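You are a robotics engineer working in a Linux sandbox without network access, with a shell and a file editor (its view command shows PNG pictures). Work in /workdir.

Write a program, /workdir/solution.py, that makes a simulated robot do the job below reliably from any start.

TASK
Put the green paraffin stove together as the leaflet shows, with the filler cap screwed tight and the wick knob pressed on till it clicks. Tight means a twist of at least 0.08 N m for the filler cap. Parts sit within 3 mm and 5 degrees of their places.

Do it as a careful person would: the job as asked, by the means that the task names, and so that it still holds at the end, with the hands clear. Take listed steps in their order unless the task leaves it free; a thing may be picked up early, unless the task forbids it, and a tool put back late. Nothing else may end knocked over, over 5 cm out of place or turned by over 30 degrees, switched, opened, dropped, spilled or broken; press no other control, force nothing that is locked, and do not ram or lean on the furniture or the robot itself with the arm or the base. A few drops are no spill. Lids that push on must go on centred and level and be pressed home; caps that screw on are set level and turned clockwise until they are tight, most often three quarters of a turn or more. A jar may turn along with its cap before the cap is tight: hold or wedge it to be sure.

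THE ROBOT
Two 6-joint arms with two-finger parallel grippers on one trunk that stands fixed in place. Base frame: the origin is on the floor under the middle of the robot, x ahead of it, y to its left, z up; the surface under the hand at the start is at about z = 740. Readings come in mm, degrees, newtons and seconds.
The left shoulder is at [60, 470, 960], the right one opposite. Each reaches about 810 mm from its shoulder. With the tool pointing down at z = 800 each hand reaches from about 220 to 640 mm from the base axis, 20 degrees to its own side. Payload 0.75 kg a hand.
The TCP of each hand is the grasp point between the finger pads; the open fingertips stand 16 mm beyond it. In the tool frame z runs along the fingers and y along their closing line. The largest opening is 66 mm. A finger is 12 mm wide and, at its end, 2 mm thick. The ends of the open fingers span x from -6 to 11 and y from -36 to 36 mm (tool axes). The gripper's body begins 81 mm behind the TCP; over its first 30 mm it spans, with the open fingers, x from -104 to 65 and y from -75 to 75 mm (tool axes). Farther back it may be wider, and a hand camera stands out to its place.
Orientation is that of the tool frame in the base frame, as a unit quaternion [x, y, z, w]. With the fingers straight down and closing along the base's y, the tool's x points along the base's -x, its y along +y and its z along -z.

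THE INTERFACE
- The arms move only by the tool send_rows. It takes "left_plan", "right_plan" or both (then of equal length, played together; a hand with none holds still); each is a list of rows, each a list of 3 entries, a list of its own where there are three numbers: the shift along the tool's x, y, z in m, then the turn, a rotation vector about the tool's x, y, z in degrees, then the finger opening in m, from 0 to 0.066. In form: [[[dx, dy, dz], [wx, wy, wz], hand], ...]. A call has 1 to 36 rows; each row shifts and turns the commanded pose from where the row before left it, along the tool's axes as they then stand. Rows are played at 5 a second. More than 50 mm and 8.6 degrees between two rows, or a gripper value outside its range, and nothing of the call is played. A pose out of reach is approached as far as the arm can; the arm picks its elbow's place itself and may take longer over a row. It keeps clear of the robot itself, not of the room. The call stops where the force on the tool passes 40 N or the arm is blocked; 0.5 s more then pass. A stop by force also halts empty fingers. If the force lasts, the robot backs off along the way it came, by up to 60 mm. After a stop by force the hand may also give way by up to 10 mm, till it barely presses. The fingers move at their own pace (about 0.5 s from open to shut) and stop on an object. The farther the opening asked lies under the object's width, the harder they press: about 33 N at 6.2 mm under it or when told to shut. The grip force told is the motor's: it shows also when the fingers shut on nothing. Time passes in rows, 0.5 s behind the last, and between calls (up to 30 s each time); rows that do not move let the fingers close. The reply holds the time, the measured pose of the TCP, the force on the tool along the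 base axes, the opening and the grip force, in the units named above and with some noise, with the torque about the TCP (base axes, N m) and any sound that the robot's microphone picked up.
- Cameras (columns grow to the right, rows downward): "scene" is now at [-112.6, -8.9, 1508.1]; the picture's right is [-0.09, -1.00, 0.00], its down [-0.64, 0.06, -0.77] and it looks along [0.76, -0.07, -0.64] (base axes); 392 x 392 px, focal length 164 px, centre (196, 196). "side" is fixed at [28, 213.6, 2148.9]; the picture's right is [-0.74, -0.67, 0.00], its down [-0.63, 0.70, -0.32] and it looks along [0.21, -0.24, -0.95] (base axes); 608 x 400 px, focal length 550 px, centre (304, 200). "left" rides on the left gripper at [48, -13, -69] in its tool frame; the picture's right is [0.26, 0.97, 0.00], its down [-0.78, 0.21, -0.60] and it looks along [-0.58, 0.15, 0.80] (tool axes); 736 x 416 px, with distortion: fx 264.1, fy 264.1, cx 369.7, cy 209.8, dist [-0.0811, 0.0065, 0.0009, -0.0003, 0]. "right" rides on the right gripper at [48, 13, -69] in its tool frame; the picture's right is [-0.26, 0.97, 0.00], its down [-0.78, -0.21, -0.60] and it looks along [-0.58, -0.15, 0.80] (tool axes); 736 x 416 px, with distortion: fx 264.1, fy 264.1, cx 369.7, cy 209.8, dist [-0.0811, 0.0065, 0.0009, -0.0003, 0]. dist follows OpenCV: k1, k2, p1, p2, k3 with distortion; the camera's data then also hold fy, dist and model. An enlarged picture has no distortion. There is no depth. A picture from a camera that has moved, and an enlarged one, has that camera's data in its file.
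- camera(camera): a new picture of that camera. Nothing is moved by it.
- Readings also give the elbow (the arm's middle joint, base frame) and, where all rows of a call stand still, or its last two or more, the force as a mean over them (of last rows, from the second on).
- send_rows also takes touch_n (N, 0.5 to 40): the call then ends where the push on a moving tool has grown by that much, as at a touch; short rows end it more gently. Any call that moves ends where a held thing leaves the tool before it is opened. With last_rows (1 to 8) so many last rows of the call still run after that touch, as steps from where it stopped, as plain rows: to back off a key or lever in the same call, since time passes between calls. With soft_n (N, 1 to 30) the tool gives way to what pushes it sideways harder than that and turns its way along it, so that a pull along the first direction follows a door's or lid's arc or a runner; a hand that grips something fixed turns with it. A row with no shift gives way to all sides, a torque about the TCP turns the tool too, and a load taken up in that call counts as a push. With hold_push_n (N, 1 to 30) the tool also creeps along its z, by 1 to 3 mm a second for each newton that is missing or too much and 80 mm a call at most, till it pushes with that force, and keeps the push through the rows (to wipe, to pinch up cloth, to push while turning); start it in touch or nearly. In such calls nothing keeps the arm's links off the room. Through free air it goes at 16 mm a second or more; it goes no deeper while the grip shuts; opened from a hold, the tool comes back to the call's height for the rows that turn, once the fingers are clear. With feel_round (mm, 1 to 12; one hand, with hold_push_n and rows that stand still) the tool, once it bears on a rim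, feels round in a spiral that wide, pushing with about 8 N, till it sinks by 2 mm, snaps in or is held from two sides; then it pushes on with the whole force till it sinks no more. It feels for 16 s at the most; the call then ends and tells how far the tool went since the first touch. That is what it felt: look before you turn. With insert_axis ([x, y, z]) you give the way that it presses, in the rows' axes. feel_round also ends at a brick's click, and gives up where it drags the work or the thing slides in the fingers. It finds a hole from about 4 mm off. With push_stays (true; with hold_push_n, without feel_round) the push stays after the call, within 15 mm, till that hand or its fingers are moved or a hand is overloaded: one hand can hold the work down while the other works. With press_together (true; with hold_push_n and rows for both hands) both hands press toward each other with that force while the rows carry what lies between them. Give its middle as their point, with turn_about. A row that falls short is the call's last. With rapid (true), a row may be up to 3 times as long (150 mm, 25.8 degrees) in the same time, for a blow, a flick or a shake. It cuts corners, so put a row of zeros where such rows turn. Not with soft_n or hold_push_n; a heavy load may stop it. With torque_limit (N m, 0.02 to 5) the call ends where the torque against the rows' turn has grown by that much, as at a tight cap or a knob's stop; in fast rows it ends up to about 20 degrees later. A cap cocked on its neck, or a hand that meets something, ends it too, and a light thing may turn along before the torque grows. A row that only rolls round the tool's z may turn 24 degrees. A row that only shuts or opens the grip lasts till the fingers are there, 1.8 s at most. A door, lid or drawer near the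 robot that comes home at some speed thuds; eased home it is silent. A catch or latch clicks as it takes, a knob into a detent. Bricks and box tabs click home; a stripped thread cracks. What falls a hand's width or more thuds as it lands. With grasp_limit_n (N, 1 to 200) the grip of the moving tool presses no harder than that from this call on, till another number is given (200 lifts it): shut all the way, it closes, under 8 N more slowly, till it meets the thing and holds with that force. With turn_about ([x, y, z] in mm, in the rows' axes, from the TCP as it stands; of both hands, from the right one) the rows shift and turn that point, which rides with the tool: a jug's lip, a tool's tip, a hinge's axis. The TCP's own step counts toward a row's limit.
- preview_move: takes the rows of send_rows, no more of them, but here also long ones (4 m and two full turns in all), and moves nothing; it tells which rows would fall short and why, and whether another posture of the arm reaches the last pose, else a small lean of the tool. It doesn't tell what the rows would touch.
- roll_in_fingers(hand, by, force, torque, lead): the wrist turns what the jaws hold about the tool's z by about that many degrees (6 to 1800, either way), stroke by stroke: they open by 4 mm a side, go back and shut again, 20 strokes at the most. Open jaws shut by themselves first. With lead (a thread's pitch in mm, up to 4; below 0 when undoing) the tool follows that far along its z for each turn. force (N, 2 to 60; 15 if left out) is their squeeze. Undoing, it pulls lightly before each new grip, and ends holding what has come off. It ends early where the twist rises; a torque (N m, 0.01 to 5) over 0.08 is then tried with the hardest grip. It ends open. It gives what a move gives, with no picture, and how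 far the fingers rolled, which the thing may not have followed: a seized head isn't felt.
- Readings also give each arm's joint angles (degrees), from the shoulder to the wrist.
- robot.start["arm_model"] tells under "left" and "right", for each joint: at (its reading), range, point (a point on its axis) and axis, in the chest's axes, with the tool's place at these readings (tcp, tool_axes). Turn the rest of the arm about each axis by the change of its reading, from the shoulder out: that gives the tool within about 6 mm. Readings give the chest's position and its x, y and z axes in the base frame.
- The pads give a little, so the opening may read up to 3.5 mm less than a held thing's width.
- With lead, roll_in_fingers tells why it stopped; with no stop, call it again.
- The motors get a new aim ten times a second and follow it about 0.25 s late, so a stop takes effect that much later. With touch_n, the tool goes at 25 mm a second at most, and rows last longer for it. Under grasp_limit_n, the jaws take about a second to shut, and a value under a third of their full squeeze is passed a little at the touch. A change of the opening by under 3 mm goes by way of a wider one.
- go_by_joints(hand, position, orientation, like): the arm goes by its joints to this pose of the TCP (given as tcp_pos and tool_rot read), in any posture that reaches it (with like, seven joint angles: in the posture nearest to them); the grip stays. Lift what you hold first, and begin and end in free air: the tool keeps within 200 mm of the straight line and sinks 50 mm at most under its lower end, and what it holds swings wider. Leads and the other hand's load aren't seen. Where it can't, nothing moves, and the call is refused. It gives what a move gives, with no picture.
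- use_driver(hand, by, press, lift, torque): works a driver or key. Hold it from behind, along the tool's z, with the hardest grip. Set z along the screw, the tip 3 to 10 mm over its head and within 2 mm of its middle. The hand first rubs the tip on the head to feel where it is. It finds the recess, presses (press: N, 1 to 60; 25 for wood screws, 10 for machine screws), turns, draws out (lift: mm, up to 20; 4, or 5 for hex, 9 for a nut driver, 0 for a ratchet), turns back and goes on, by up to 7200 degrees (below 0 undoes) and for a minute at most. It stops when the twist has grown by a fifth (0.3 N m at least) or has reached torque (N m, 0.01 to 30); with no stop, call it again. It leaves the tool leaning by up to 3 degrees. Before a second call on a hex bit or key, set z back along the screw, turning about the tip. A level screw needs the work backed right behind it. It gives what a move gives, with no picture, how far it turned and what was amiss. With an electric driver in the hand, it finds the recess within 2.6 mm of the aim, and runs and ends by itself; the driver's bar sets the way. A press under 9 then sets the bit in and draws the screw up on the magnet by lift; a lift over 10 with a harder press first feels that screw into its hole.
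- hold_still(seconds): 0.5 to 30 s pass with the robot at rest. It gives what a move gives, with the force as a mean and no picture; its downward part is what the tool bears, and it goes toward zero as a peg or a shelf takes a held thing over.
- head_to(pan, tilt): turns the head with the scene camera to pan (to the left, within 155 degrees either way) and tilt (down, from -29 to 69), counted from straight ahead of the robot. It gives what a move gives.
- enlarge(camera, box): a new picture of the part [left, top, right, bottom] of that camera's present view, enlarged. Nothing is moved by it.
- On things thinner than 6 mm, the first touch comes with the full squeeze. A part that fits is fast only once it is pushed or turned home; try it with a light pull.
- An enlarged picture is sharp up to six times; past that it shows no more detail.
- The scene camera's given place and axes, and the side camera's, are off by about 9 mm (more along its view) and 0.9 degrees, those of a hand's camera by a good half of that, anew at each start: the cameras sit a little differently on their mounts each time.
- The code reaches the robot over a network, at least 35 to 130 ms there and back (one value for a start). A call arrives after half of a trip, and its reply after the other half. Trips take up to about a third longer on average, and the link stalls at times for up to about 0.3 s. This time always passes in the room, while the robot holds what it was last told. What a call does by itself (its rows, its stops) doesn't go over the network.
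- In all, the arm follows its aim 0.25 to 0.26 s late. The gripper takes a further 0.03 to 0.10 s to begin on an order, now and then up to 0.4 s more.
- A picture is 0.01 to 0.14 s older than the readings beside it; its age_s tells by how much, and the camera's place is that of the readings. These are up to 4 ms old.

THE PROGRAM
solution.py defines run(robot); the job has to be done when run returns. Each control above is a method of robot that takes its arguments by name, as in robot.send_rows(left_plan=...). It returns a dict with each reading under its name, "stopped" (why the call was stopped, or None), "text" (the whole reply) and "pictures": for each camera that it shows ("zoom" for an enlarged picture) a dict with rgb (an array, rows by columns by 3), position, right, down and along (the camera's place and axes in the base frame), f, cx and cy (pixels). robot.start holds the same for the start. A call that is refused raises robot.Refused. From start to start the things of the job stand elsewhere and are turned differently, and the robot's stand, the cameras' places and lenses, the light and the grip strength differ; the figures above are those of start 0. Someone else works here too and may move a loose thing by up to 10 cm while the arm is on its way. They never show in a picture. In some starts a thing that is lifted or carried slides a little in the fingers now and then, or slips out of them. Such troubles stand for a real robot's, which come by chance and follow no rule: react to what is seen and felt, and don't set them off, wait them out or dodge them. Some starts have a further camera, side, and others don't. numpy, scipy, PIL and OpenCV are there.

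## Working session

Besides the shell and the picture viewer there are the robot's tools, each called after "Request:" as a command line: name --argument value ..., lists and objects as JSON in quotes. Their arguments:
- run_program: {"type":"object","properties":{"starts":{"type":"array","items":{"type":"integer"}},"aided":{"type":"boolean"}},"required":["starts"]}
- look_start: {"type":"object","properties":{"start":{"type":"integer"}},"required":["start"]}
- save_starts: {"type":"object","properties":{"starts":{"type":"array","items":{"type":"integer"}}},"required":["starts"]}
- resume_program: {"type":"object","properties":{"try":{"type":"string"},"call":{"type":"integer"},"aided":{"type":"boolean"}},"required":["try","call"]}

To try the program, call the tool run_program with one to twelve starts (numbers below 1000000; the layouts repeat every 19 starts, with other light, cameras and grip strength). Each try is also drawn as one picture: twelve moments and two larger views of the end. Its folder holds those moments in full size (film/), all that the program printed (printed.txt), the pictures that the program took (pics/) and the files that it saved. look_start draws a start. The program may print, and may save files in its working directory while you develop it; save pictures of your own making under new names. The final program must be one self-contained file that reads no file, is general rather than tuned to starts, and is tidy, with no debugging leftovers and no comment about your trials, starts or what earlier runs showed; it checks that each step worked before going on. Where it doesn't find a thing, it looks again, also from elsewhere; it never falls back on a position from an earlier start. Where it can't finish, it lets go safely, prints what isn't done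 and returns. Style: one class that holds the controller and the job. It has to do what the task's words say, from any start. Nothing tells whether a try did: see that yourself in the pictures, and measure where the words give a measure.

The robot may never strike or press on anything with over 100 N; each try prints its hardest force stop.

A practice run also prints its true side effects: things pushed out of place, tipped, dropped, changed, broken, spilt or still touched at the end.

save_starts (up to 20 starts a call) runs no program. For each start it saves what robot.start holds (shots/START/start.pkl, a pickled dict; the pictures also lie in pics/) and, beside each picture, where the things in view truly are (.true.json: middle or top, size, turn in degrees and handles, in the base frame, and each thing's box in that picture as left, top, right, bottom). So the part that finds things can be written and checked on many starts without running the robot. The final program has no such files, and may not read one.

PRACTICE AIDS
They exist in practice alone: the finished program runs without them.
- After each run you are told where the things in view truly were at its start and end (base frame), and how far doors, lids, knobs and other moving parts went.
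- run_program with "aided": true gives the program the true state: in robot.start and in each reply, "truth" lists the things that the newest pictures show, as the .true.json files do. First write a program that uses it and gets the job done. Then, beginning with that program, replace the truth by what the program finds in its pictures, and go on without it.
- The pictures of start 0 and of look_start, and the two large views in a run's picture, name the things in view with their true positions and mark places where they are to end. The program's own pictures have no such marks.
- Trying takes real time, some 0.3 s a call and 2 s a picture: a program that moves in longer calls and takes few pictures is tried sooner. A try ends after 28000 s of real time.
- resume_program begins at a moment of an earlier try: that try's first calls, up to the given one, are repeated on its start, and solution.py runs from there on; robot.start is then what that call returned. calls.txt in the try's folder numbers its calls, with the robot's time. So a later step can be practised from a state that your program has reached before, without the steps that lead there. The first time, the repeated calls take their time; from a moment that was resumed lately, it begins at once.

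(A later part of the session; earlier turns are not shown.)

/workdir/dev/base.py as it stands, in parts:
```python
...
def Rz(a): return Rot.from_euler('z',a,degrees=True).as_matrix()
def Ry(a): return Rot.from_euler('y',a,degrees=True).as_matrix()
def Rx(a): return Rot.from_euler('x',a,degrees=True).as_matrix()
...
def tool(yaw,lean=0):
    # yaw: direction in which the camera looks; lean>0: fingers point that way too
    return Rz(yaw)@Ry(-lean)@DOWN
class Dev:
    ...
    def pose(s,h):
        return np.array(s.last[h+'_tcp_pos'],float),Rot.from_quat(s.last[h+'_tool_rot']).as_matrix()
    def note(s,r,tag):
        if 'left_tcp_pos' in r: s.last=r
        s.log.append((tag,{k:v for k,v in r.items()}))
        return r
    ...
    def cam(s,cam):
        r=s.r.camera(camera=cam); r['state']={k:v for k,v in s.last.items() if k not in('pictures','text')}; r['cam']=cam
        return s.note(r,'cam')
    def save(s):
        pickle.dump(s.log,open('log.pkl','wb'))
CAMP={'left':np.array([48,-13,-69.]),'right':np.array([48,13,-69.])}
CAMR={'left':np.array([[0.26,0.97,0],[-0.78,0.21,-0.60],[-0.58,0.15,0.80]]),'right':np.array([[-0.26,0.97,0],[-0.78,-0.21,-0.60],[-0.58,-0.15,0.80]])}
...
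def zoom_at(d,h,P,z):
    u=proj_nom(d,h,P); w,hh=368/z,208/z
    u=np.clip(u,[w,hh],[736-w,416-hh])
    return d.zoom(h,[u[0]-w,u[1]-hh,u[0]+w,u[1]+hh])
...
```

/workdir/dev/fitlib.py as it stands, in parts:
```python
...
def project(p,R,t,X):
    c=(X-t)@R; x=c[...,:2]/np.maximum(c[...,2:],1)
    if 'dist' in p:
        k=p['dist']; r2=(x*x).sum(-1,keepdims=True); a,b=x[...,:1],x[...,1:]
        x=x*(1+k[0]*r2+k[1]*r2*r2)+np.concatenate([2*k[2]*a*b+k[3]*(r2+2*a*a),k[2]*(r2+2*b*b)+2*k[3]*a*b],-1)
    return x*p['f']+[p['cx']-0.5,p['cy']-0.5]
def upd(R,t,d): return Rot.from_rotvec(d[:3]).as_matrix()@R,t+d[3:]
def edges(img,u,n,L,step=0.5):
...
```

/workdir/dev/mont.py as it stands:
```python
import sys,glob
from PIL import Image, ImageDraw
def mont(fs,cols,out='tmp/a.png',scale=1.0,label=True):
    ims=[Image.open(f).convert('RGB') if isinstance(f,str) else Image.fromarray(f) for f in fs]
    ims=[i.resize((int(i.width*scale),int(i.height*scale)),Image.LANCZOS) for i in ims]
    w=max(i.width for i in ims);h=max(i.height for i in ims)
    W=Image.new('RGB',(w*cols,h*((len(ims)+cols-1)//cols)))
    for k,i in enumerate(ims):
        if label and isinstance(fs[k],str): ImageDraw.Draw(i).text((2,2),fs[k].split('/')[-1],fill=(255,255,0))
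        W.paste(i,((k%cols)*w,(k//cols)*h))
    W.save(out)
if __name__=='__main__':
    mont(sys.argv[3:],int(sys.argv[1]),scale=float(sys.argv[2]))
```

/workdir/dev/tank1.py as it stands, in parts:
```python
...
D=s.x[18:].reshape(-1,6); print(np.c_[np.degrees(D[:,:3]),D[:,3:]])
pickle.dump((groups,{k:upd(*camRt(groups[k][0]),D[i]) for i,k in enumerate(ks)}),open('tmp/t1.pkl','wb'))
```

```bash
cd /workdir; cat > dev/tank2.py <<'EOF'
import sys; sys.path.insert(0,'dev')
from fitlib import *
from mont import mont
groups,poses=pickle.load(open('tmp/t1.pkl','rb'))
C=np.array([425,70,0.])
par=dict(ringo=25.5,ringi=21.5,ringz=832,stepr=45,stepz=822,discr=52,discz=816,sr=70,so=11,si=7.5,nx=-79,ny=0,nz=827,no=12,ni=9,px=40,py=-69.3,pz=822,pr=8,tz=838,tr=2.2,rimz=803,topr=98,topz=812)
def circles(q):
    o=[(0,0,q['ringz'],q['ringo']),(0,0,q['ringz'],q['ringi']),(0,0,q['stepz'],q['stepr']),(0,0,q['discz'],q['discr'])]
    for a in(0,120,240):
        x,y=q['sr']*np.cos(np.radians(a)),q['sr']*np.sin(np.radians(a)); o+=[(x,y,840,q['so']),(x,y,840,q['si'])]
    o+=[(q['nx'],q['ny'],q['nz'],q['no']),(q['nx'],q['ny'],q['nz'],q['ni']),(q['px'],q['py'],q['pz'],q['pr']),(q['px'],q['py'],q['tz'],q['tr']),(0,0,q['rimz'],105),(0,0,q['topz'],q['topr'])]
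    return np.array(o,float)
NP=[60,60,80,100]+[24]*6+[30,30,24,12,120,120]
def pts(q,da=0):
    out=[]
    for (x,y,z,r),n in zip(circles(q),NP):
        a=np.arange(n)*2*np.pi/n+da; out.append(np.c_[x+r*np.cos(a),y+r*np.sin(a),z+0*a])
    return np.concatenate(out)+C
cid=np.repeat(np.arange(len(NP)),NP)
ks=list(poses); poses={k:(R,t-[0,0,8]) for k,(R,t) in poses.items()}; keys=list(par)
for it,(Lmm,zoomed) in enumerate([(3,0),(2,0),(1.5,1),(1.0,1),(0.8,1),(0.6,1)]):
    obs=[]
    for i,k in enumerate(ks):
        for p in groups[k][:3 if zoomed else 1]:
            R,t=poses[k]; u=project(p,R,t,pts(par)); tg=project(p,R,t,pts(par,0.01))-u; tg/=np.linalg.norm(tg,axis=1,keepdims=True); n=np.c_[tg[:,1],-tg[:,0]]
            img=cv2.GaussianBlur(p['rgb'].astype('f4'),(0,0),0.7)
            off,g=edges(img,u,n,max(2,Lmm*p['f']/220))
            m=g>10; obs.append((i,k,p,m,(u+off[:,None]*n)[m],n[m]))
    def res(x):
        q=dict(zip(keys,x)); X=pts(q); out=[0.05*(x[:len(keys)]-x0[:len(keys)])]
        for i,k,p,m,u,n in obs:
            R,t=upd(*poses[k],x[len(keys)+6*i:][:6]); out.append(((project(p,R,t,X[m])-u)*n).sum(1))
        return np.concatenate(out)
    x0=np.r_[list(par.values()),np.zeros(6*len(ks))]
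    s=least_squares(res,x0,loss='cauchy',f_scale=0.5,max_nfev=15,x_scale='jac')
    par=dict(zip(keys,s.x)); poses={k:upd(*poses[k],s.x[len(keys)+6*i:][:6]) for i,k in enumerate(ks)}
    print(np.median(abs(s.fun)),{k:round(float(v),2) for k,v in par.items()})
ims=[]
for k,j in[(1,1),(3,0),(3,1),(5,2),(7,1),(8,0)]:
    p=groups[k][j]; im=p['rgb'].copy()
    for u in project(p,*poses[k],pts(par)): cv2.circle(im,tuple(int(v*16) for v in u),12,(255,0,255),-1,cv2.LINE_AA,4)
    ims.append(im)
mont(ims,2)
pickle.dump((groups,poses,par),open('tmp/t2.pkl','wb'))
EOF
time python3 dev/tank2.py
```

```text
0.43721619019942237 {'ringo': 25.19, 'ringi': 21.65, 'ringz': 831.89, 'stepr': 43.94, 'stepz': 822.09, 'discr': 50.49, 'discz': 818.99, 'sr': 69.81, 'so': 10.12, 'si': 6.85, 'nx': -78.82, 'ny': 1.12, 'nz': 828.34, 'no': 11.13, 'ni': 8.75, 'px': 40.01, 'py': -69.4, 'pz': 819.57, 'pr': 7.86, 'tz': 833.84, 'tr': 2.04, 'rimz': 800.99, 'topr': 100.28, 'topz': 807.59}
0.22369916633323197 {'ringo': 25.08, 'ringi': 21.63, 'ringz': 832.51, 'stepr': 43.82, 'stepz': 822.01, 'discr': 50.56, 'discz': 818.78, 'sr': 69.84, 'so': 10.15, 'si': 6.81, 'nx': -78.69, 'ny': 1.18, 'nz': 828.29, 'no': 11.12, 'ni': 8.74, 'px': 40.37, 'py': -69.75, 'pz': 818.41, 'pr': 7.9, 'tz': 832.22, 'tr': 2.12, 'rimz': 800.67, 'topr': 100.9, 'topz': 806.58}
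0.2696833198866555 {'ringo': 25.09, 'ringi': 21.97, 'ringz': 833.14, 'stepr': 44.24, 'stepz': 822.18, 'discr': 51.11, 'discz': 818.43, 'sr': 70.65, 'so': 10.32, 'si': 6.99, 'nx': -79.73, 'ny': 1.22, 'nz': 827.49, 'no': 11.17, 'ni': 8.89, 'px': 41.0, 'py': -70.74, 'pz': 817.75, 'pr': 7.95, 'tz': 831.58, 'tr': 2.21, 'rimz': 802.2, 'topr': 102.29, 'topz': 805.92}
0.18131542954499336 {'ringo': 25.57, 'ringi': 22.43, 'ringz': 833.04, 'stepr': 45.14, 'stepz': 822.08, 'discr': 52.15, 'discz': 817.98, 'sr': 72.09, 'so': 10.53, 'si': 7.19, 'nx': -81.46, 'ny': 1.26, 'nz': 826.7, 'no': 11.36, 'ni': 9.1, 'px': 41.75, 'py': -72.16, 'pz': 817.49, 'pr': 8.12, 'tz': 831.57, 'tr': 2.27, 'rimz': 804.53, 'topr': 104.33, 'topz': 805.44}
0.1670866696204913 {'ringo': 25.7, 'ringi': 22.55, 'ringz': 832.95, 'stepr': 45.39, 'stepz': 822.0, 'discr': 52.44, 'discz': 817.81, 'sr': 72.45, 'so': 10.59, 'si': 7.3, 'nx': -82.0, 'ny': 1.29, 'nz': 826.32, 'no': 11.39, 'ni': 9.15, 'px': 41.9, 'py': -72.52, 'pz': 817.47, 'pr': 8.17, 'tz': 831.61, 'tr': 2.28, 'rimz': 805.1, 'topr': 104.85, 'topz': 805.34}
0.14852674234948854 {'ringo': 25.72, 'ringi': 22.57, 'ringz': 832.94, 'stepr': 45.43, 'stepz': 822.03, 'discr': 52.48, 'discz': 817.79, 'sr': 72.5, 'so': 10.6, 'si': 7.34, 'nx': -82.1, 'ny': 1.28, 'nz': 826.25, 'no': 11.43, 'ni': 9.18, 'px': 41.9, 'py': -72.55, 'pz': 817.53, 'pr': 8.17, 'tz': 831.67, 'tr': 2.28, 'rimz': 805.22, 'topr': 104.94, 'topz': 805.31}
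real	0m10.744s
user	0m19.175s
sys	0m0.168s
```

View /workdir/tmp/a.png

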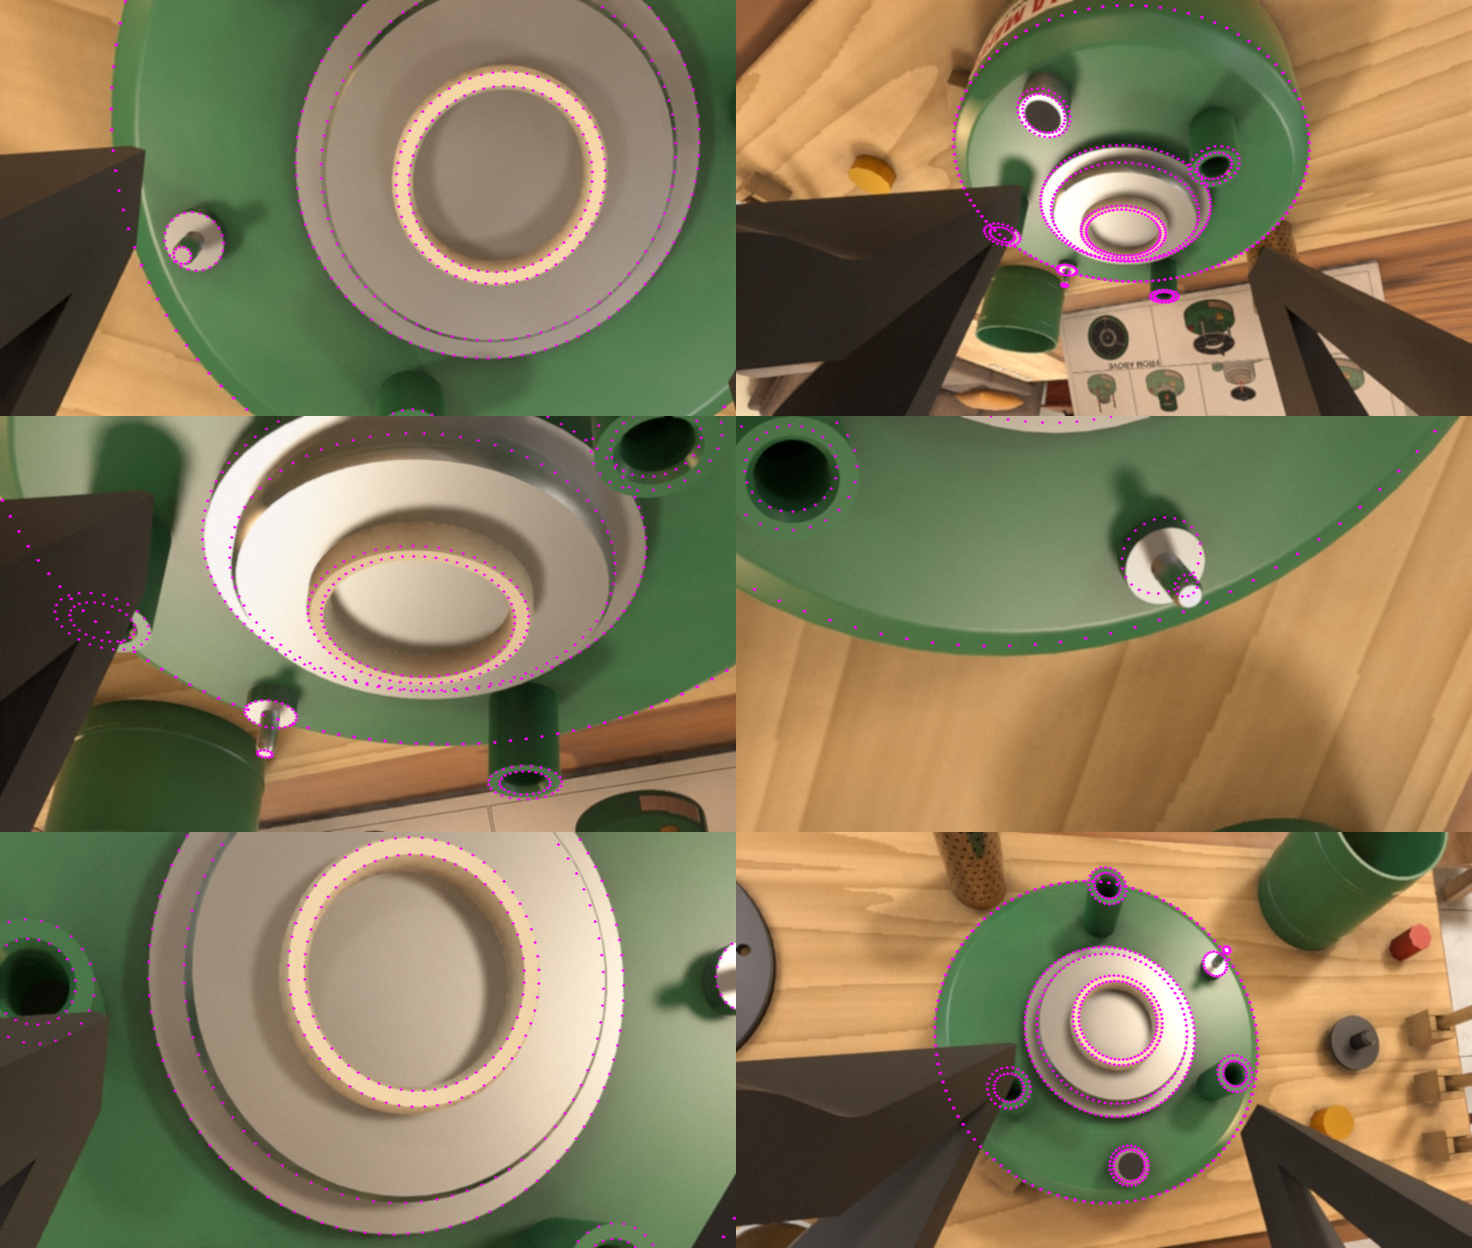

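```bash
cd /workdir; cat > dev/tank3.py <<'EOF'
import sys; sys.path.insert(0,'dev')
from fitlib import *
from mont import mont
from scipy.sparse import lil_matrix
groups,poses0,_=pickle.load(open('tmp/t2.pkl','rb'))
C=np.array([425,70,0.])
par=dict(ringo=25.5,ringi=22.3,ringz=833,stepr=45,stepz=825,discr=52,discz=818,sr=72,s1x=-36,s1y=62.35,s2x=-36,s2y=-62.35,so=10.5,si=7.3,nx=-82,ny=1.2,nz=826,no=11.4,ni=9.1,px=41.7,py=-72.2,pz=818,pr=8,tz=832,tr=2.2,rimz=804,topr=97,topz=812)
def circles(q):
    o=[(0,0,q['ringz'],q['ringo']),(0,0,q['ringz'],q['ringi']),(0,0,q['stepz'],q['stepr']),(0,0,q['discz'],q['discr'])]
    for x,y in[(q['sr'],0),(q['s1x'],q['s1y']),(q['s2x'],q['s2y'])]: o+=[(x,y,840,q['so']),(x,y,840,q['si'])]
    o+=[(q['nx'],q['ny'],q['nz'],q['no']),(q['nx'],q['ny'],q['nz'],q['ni']),(q['px'],q['py'],q['pz'],q['pr']),(q['px'],q['py'],q['tz'],q['tr']),(0,0,q['rimz'],105),(0,0,q['topz'],q['topr'])]
    return np.array(o,float)
NP=[60,60,80,100]+[24]*6+[30,30,24,12,120,120]
def pts(q,da=0):
    out=[]
    for (x,y,z,r),n in zip(circles(q),NP):
        a=np.arange(n)*2*np.pi/n+da; out.append(np.c_[x+r*np.cos(a),y+r*np.sin(a),z+0*a])
    return np.concatenate(out)+C
cid=np.repeat(np.arange(len(NP)),NP)
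ks=[(k,j) for k in poses0 for j in range(2)]; poses={(k,j):poses0[k] for k,j in ks}; keys=list(par)
for it,Lmm in enumerate([2,1.5,1.2,1.0,0.8,0.6,0.5,0.5]):
    obs=[]
    for i,k in enumerate(ks):
            p=groups[k[0]][k[1]]
            R,t=poses[k]; u=project(p,R,t,pts(par)); tg=project(p,R,t,pts(par,0.01))-u; tg/=np.linalg.norm(tg,axis=1,keepdims=True); n=np.c_[tg[:,1],-tg[:,0]]
            img=cv2.GaussianBlur(p['rgb'].astype('f4'),(0,0),0.7)
            off,g=edges(img,u,n,max(2,Lmm*p['f']/220))
            m=(g>10)&((cid!=15)|(it>3)); obs.append((i,k,p,m,(u+off[:,None]*n)[m],n[m]))
    def res(x):
        q=dict(zip(keys,x)); X=pts(q); out=[0.05*(x[:len(keys)]-x0[:len(keys)])]
        for i,k,p,m,u,n in obs:
            R,t=upd(*poses[k],x[len(keys)+6*i:][:6]); out.append(((project(p,R,t,X[m])-u)*n).sum(1)*np.where(cid[m]==15,0.1,1))
        return np.concatenate(out)
    x0=np.r_[list(par.values()),np.zeros(6*len(ks))]
    s=least_squares(res,x0,loss='cauchy',f_scale=0.5,max_nfev=15,x_scale='jac')
    par=dict(zip(keys,s.x)); poses={k:upd(*poses[k],s.x[len(keys)+6*i:][:6]) for i,k in enumerate(ks)}
print(np.median(abs(s.fun)),{k:round(float(v),2) for k,v in par.items()})
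for k in poses0:
    a,b=poses[k,0],poses[k,1]; print(k,np.degrees(Rot.from_matrix(a[0].T@b[0]).as_rotvec()),a[0].T@(b[1]-a[1]))
ims=[]
for k,j in[(1,1),(3,0),(3,1),(5,1),(7,1),(9,1)]:
    p=groups[k][j]; im=p['rgb'].copy()
    for u in project(p,*poses[k,j],pts(par)): cv2.circle(im,tuple(int(v*16) for v in u),12,(255,0,255),-1,cv2.LINE_AA,4)
    ims.append(im)
mont(ims,2)
pickle.dump((groups,poses,par),open('tmp/t3.pkl','wb'))
EOF
time python3 dev/tank3.py
```

```text
0.10266476731952735 {'ringo': 25.82, 'ringi': 22.65, 'ringz': 832.89, 'stepr': 45.4, 'stepz': 824.17, 'discr': 52.67, 'discz': 817.7, 'sr': 72.73, 's1x': -36.39, 's1y': 62.96, 's2x': -36.4, 's2y': -62.98, 'so': 10.61, 'si': 7.37, 'nx': -82.47, 'ny': 1.28, 'nz': 825.7, 'no': 11.64, 'ni': 9.2, 'px': 41.99, 'py': -72.67, 'pz': 817.68, 'pr': 8.21, 'tz': 831.8, 'tr': 2.27, 'rimz': 805.62, 'topr': 97.16, 'topz': 811.49}
1 [ 0.16 -0.1  -0.11] [ 0.39  0.76 -0.03]
2 [ 0.12 -0.02 -0.11] [ 0.12  0.54 -0.37]
3 [-0.01 -0.    0.06] [-0.08  0.05 -0.51]
5 [ 0.24 -0.2   0.02] [ 0.09 -0.52  0.5 ]
6 [ 0.08 -0.17  0.01] [ 0.59  0.43 -0.31]
7 [-0.08  0.01 -0.06] [ 0.04 -0.08 -0.35]
8 [-0.04 -0.03  0.05] [ 0.06  0.08 -0.47]
9 [0.   0.04 0.01] [-0.06  0.05 -0.16]
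10 [-0.01  0.01 -0.01] [ 0.    0.25 -0.52]
real	0m16.827s
user	0m27.460s
sys	0m0.173s
```

View /workdir/tmp/a.png

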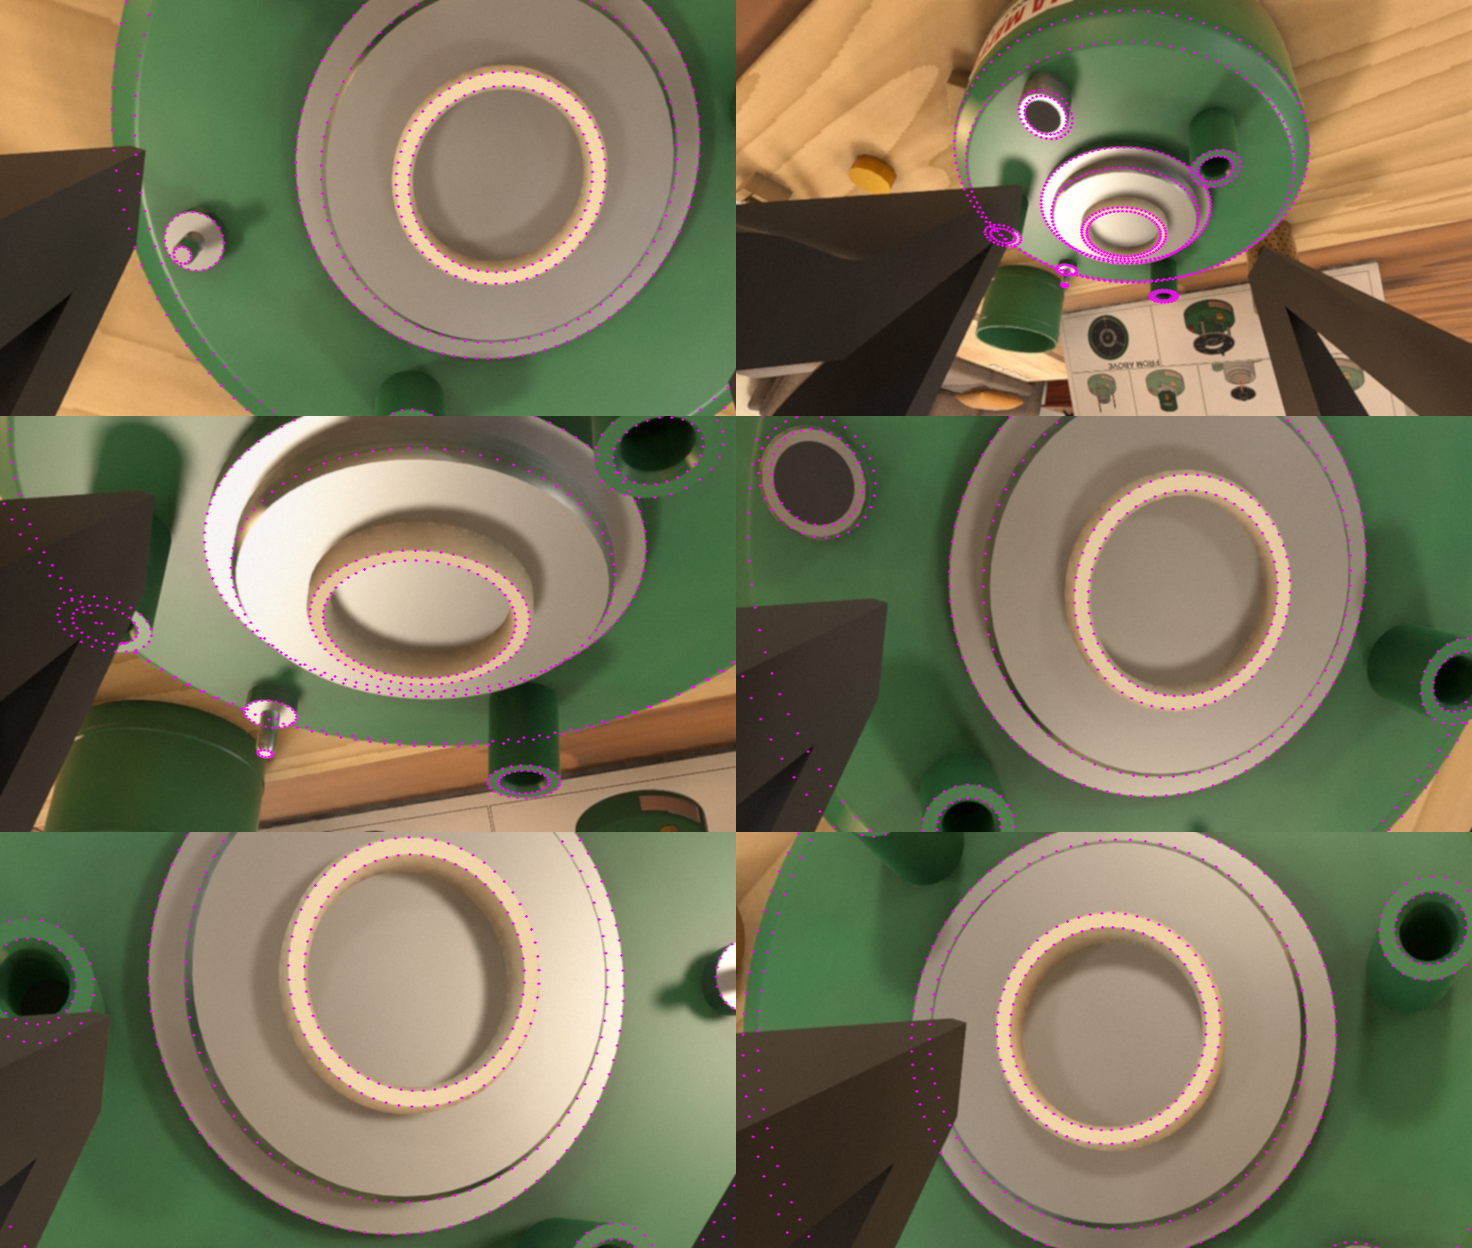

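```bash
cd /workdir; cat > dev/kin.py <<'EOF'
SIDE={'left':-1,'right':1}
L1=np.hypot(300,60); A1=np.degrees(np.arctan2(60,300))
TOOL0=np.array([[0,0,1.],[0,1,0],[-1,0,0]])
LO=np.array([-175,-104,2,-175,-105,-175.]); HI=np.array([175,70,178,175,126,175.])
def fk(h,q,full=False):
    s=SIDE[h]; o=np.array([60,-470.*s,960]); R1=Rz(s*q[0]); R2=R1@Ry(q[1]); e=o+R2@[60,0,300]
    R3=R2@Ry(q[2]-90); w=e+R3@[300,0,0]; R4=R3@Rx(s*q[3]); R5=R4@Ry(q[4]); R6=R5@Rx(s*q[5]); p=w+R6@[200,0,0]
    if full:
        ax=np.array([[0,0,s],R1[:,1],R1[:,1],s*R3[:,0],R4[:,1],s*R5[:,0]]); pt=np.array([o,o,e,w,w,w])
        return p,R6@TOOL0,ax,pt
    return p,R6@TOOL0
def jac(h,q):
    p,R,ax,pt=fk(h,q,True); return np.vstack([np.cross(ax,p-pt).T,ax.T])
def ik(h,p,R):
    s=SIDE[h]; w=p-200*R[:,2]-[60,-470*s,960]; r=np.hypot(w[0],w[1]); D=np.linalg.norm(w)
    if D>=L1+300: return None
    q1=s*np.degrees(np.arctan2(w[1],w[0]))
    a=np.degrees(np.arccos((L1**2+D*D-9e4)/(2*L1*D))); b=np.degrees(np.arccos((L1**2+9e4-D*D)/(600*L1)))
    q2=np.degrees(np.arctan2(r,w[2]))-a-A1; q3=180-b+A1
    M=(Rz(s*q1)@Ry(q2+q3-90)).T@R@TOOL0.T
    q5=np.degrees(np.arccos(np.clip(M[0,0],-1,1))); q4=np.degrees(np.arctan2(M[1,0],-M[2,0])); q6=np.degrees(np.arctan2(M[0,1],M[0,2]))
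    return np.array([q1,q2,q3,s*q4,q5,s*q6])
EOF
cat dev/base.py dev/kin.py - > tmp/t.py <<'EOF'
L=pickle.load(open('runs/004_start3/log.pkl','rb'))
for t,r in L:
    if t=='go':
      for h in ('left','right')[:1]:
        q=np.delete(r[h+'_joint angles'],2); p,R=fk(h,q); Q=Rot.from_quat(r[h+'_tool_rot']).as_matrix()
        print(p-r[h+'_tcp_pos'],np.degrees(Rot.from_matrix(R@Q.T).as_rotvec()),ik(h,np.array(r[h+'_tcp_pos']),Q)-q)
for s in range(4):
    r=pickle.load(open(f'shots/{s}/start.pkl','rb'));h='right'
    q=np.delete(r[h+'_joint angles'],2); p,R=fk(h,q); Q=Rot.from_quat(r[h+'_tool_rot']).as_matrix()
    print(p-r[h+'_tcp_pos'],np.degrees(Rot.from_matrix(R@Q.T).as_rotvec()),ik(h,np.array(r[h+'_tcp_pos']),Q)-q)
for s in range(19):
    r=pickle.load(open(f'shots/{s}/start.pkl','rb'))
    print(s,r['arm_model']['left']['point'][1],r['arm_model']['right']['point'][1],[ (r['pictures'][c]['f'],r['pictures'][c]['cx']) for c in('left','right','scene')],r['pictures']['scene']['position'])
EOF
python3 tmp/t.py
```

```text
[ 0.63 -0.09 -0.51] [0.05 0.01 0.  ] [ 0.04 -0.16  0.19  0.02 -0.07  0.04]
[-0.23 -0.44 -1.  ] [ 0.02  0.06 -0.05] [-0.04 -0.11  0.01 -0.03  0.05  0.01]
[ 0.7   0.05 -0.36] [ 0.1  -0.06 -0.04] [ 0.03 -0.13  0.14  0.11 -0.05  0.05]
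[ 0.26 -0.21 -0.26] [ 0.02  0.03 -0.03] [ 0.03 -0.09  0.08 -0.06 -0.01  0.1 ]
[ 0.74  0.31 -0.37] [0.05 0.   0.11] [ 0.07 -0.1   0.09  0.04 -0.03 -0.04]
[ 0.17  0.01 -0.38] [0.   0.11 0.02] [ 0.05 -0.19  0.31 -0.07 -0.17  0.07]
[ 0.3  -0.19  0.06] [-0.07 -0.08 -0.01] [ 0.    0.01 -0.    0.02  0.1  -0.  ]
[ 0.09 -0.54 -0.2 ] [ 0.02 -0.01 -0.06] [-0.02 -0.1   0.11  0.01 -0.    0.05]
[ 0.36 -0.06 -0.29] [ 0.02 -0.11  0.04] [-0.01 -0.08  0.01  0.24 -0.   -0.21]
[ 0.24 -0.65 -0.18] [ 0.   -0.02 -0.08] [-0.01 -0.12  0.13 -0.02  0.02  0.08]
[ 0.67 -0.33  0.03] [-0.   -0.   -0.06] [ 0.1  -0.07  0.11  0.02  0.11  0.11]
[0.39 0.12 0.04] [0.02 0.05 0.1 ] [ 0.04 -0.1   0.12 -0.04 -0.05  0.14]
[ 0.27  0.01 -0.6 ] [-0.09  0.1  -0.02] [ 0.01 -0.14  0.05  0.02 -0.04 -0.02]
[ 0.15  0.43 -0.17] [-0.08  0.11  0.1 ] [-0.01 -0.17  0.18 -0.03 -0.14  0.09]
[ 0.73  0.24 -0.34] [ 0.03  0.06 -0.01] [ 0.08 -0.16  0.14 -0.07 -0.01  0.06]
0 [60.0, 470.0, 0.0] [60.0, -470.0, 0.0] [(264.1, 369.7), (264.1, 369.7), (163.9, 196.0)] [-112.6   -8.9 1508.1]
1 [60.0, 470.0, 0.0] [60.0, -470.0, 0.0] [(264.1, 369.7), (264.1, 369.7), (155.1, 196.0)] [-127.2    9.  1486.1]
2 [60.0, 470.0, 0.0] [60.0, -470.0, 0.0] [(264.1, 369.7), (264.1, 369.7), (159.0, 196.0)] [-137.7   28.4 1480.3]
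3 [60.0, 470.0, 0.0] [60.0, -470.0, 0.0] [(264.1, 369.7), (264.1, 369.7), (152.1, 196.0)] [-119.    17.1 1498.8]
4 [60.0, 470.0, 0.0] [60.0, -470.0, 0.0] [(264.1, 369.7), (264.1, 369.7), (167.9, 196.0)] [-140.9   15.2 1473.9]
5 [60.0, 470.0, 0.0] [60.0, -470.0, 0.0] [(264.1, 369.7), (264.1, 369.7), (179.7, 196.0)] [-141.3   19.7 1474.5]
6 [60.0, 470.0, 0.0] [60.0, -470.0, 0.0] [(264.1, 369.7), (264.1, 369.7), (146.2, 196.0)] [-127.7   10.1 1485.7]
7 [60.0, 470.0, 0.0] [60.0, -470.0, 0.0] [(264.1, 369.7), (264.1, 369.7), (168.8, 196.0)] [-125.1   26.4 1493.5]
8 [60.0, 470.0, 0.0] [60.0, -470.0, 0.0] [(264.1, 369.7), (264.1, 369.7), (172.8, 196.0)] [-133.9   14.9 1480. ]
9 [60.0, 470.0, 0.0] [60.0, -470.0, 0.0] [(264.1, 369.7), (264.1, 369.7), (157.0, 196.0)] [-124.2   16.6 1491.2]
10 [60.0, 470.0, 0.0] [60.0, -470.0, 0.0] [(264.1, 369.7), (264.1, 369.7), (199.8, 196.0)] [-129.8    5.7 1482.9]
11 [60.0, 470.0, 0.0] [60.0, -470.0, 0.0] [(264.1, 369.7), (264.1, 369.7), (160.3, 196.0)] [-124.2    6.4 1488.7]
12 [60.0, 470.0, 0.0] [60.0, -470.0, 0.0] [(264.1, 369.7), (264.1, 369.7), (185.7, 196.0)] [-120.1    9.6 1495.5]
13 [60.0, 470.0, 0.0] [60.0, -470.0, 0.0] [(264.1, 369.7), (264.1, 369.7), (176.4, 196.0)] [-124.2    2.5 1489.3]
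14 [60.0, 470.0, 0.0] [60.0, -470.0, 0.0] [(264.1, 369.7), (264.1, 369.7), (157.9, 196.0)] [-118.4   16.9 1499.7]
15 [60.0, 470.0, 0.0] [60.0, -470.0, 0.0] [(264.1, 369.7), (264.1, 369.7), (184.2, 196.0)] [-126.4   20.8 1489.8]
16 [60.0, 470.0, 0.0] [60.0, -470.0, 0.0] [(264.1, 369.7), (264.1, 369.7), (148.3, 196.0)] [-140.2   19.3 1475.3]
17 [60.0, 470.0, 0.0] [60.0, -470.0, 0.0] [(264.1, 369.7), (264.1, 369.7), (165.6, 196.0)] [-117.1   10.1 1500.2]
18 [60.0, 470.0, 0.0] [60.0, -470.0, 0.0] [(264.1, 369.7), (264.1, 369.7), (166.0, 196.0)] [-119.3    7.5 1496.3]
```

```bash
cd /workdir; sed -i 's/np.hypot(300,60)/np.hypot(300,59.55)/; s/np.arctan2(60,300)/np.arctan2(59.55,300)/; s/R2@\[60,0,300\]/R2@[59.55,0,300]/' dev/kin.py; cat > dev/mv.py <<'EOF'
def okq(q): return q is not None and q[2]>30 and 25<q[4]<112 and abs(q[5])<165 and abs(q[3])<100 and -60<q[1]<58
def gojoint(d,h,q1,still=2,**kw):
    q0=ik(h,*d.cmd[h]); n=1
    while True:
        P=[fk(h,q0+(q1-q0)*k/n) for k in range(n+1)]
        rows=[[(a[1].T@(b[0]-a[0])/1000).tolist(),np.degrees(Rot.from_matrix(a[1].T@b[1]).as_rotvec()).tolist(),d.grip[h]] for a,b in zip(P,P[1:])]
        if all(np.linalg.norm(r[0])<0.035 and np.linalg.norm(r[1])<8 for r in rows): break
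        n+=1
    rows+=[[[0,0,0],[0,0,0],d.grip[h]]]*still
    for i in range(0,len(rows),36):
        r=d.r.send_rows(**{h+'_plan':rows[i:i+36]},**kw)
    d.cmd[h]=P[-1]; r['qcmd']=q1; r['hand']=h; d.note(r,'go')
    q=ik(h,*d.pose(h))
    print(h,'q',q1,'dq',q-q1,'dp',d.pose(h)[0]-P[-1][0],r['stopped'] or '')
    return r
EOF
cat dev/base.py dev/kin.py dev/mv.py - > solution.py <<'EOF'
def run(robot):
    d=Dev(robot); rng=np.random.default_rng(1)
    T=np.array([t['centre'] for t in robot.start['truth'] if t['name']=='stove tank'][0]); T[2]=820
    r=robot.preview_move(left_plan=[[[0,0,0],[0,0,0],0.066]]); print(r['text'])
    r=robot.preview_move(left_plan=[[[-0.5,0,0],[0,0,0],0.066]]); print(r['text'])
    park={h:ik(h,np.array([300,-380.*SIDE[h],1050]),tool(0)) for h in SIDE}
    for h in SIDE: gojoint(d,h,park[h])
    d.cam('scene')
    for h in SIDE:
        n=0
        for tries in range(3000):
            yaw=rng.uniform(-180,180); R=Rz(rng.uniform(-180,180))@Ry(rng.uniform(0,45)); R=Rot.from_rotvec(np.cross([0,0,1],R[:,2])).as_matrix()@tool(yaw)
            a=CAMR[h][2]-0.25*CAMR[h][1]; a=R@a/np.linalg.norm(a)
            p=T-R@CAMP[h]-a*rng.uniform(190,300); q=ik(h,p,R)
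            if not okq(q) or a[2]>-0.6 or p[2]<925 or p[0]>560: continue
            q0=ik(h,*d.cmd[h])
            if min(fk(h,q0+(q-q0)*k)[0][2] for k in np.linspace(0,1,10))<920: continue
            gojoint(d,h,q,still=3); zoom_at(d,h,T,1.45); n+=1
            if n%5==0:
                for k in range(4): gojoint(d,h,q+rng.normal(0,1,6),still=3)
                zoom_at(d,h,T,1.45)
            if n>=20: break
        gojoint(d,h,park[h])
    d.save()
EOF
```

```text
(no output)
```

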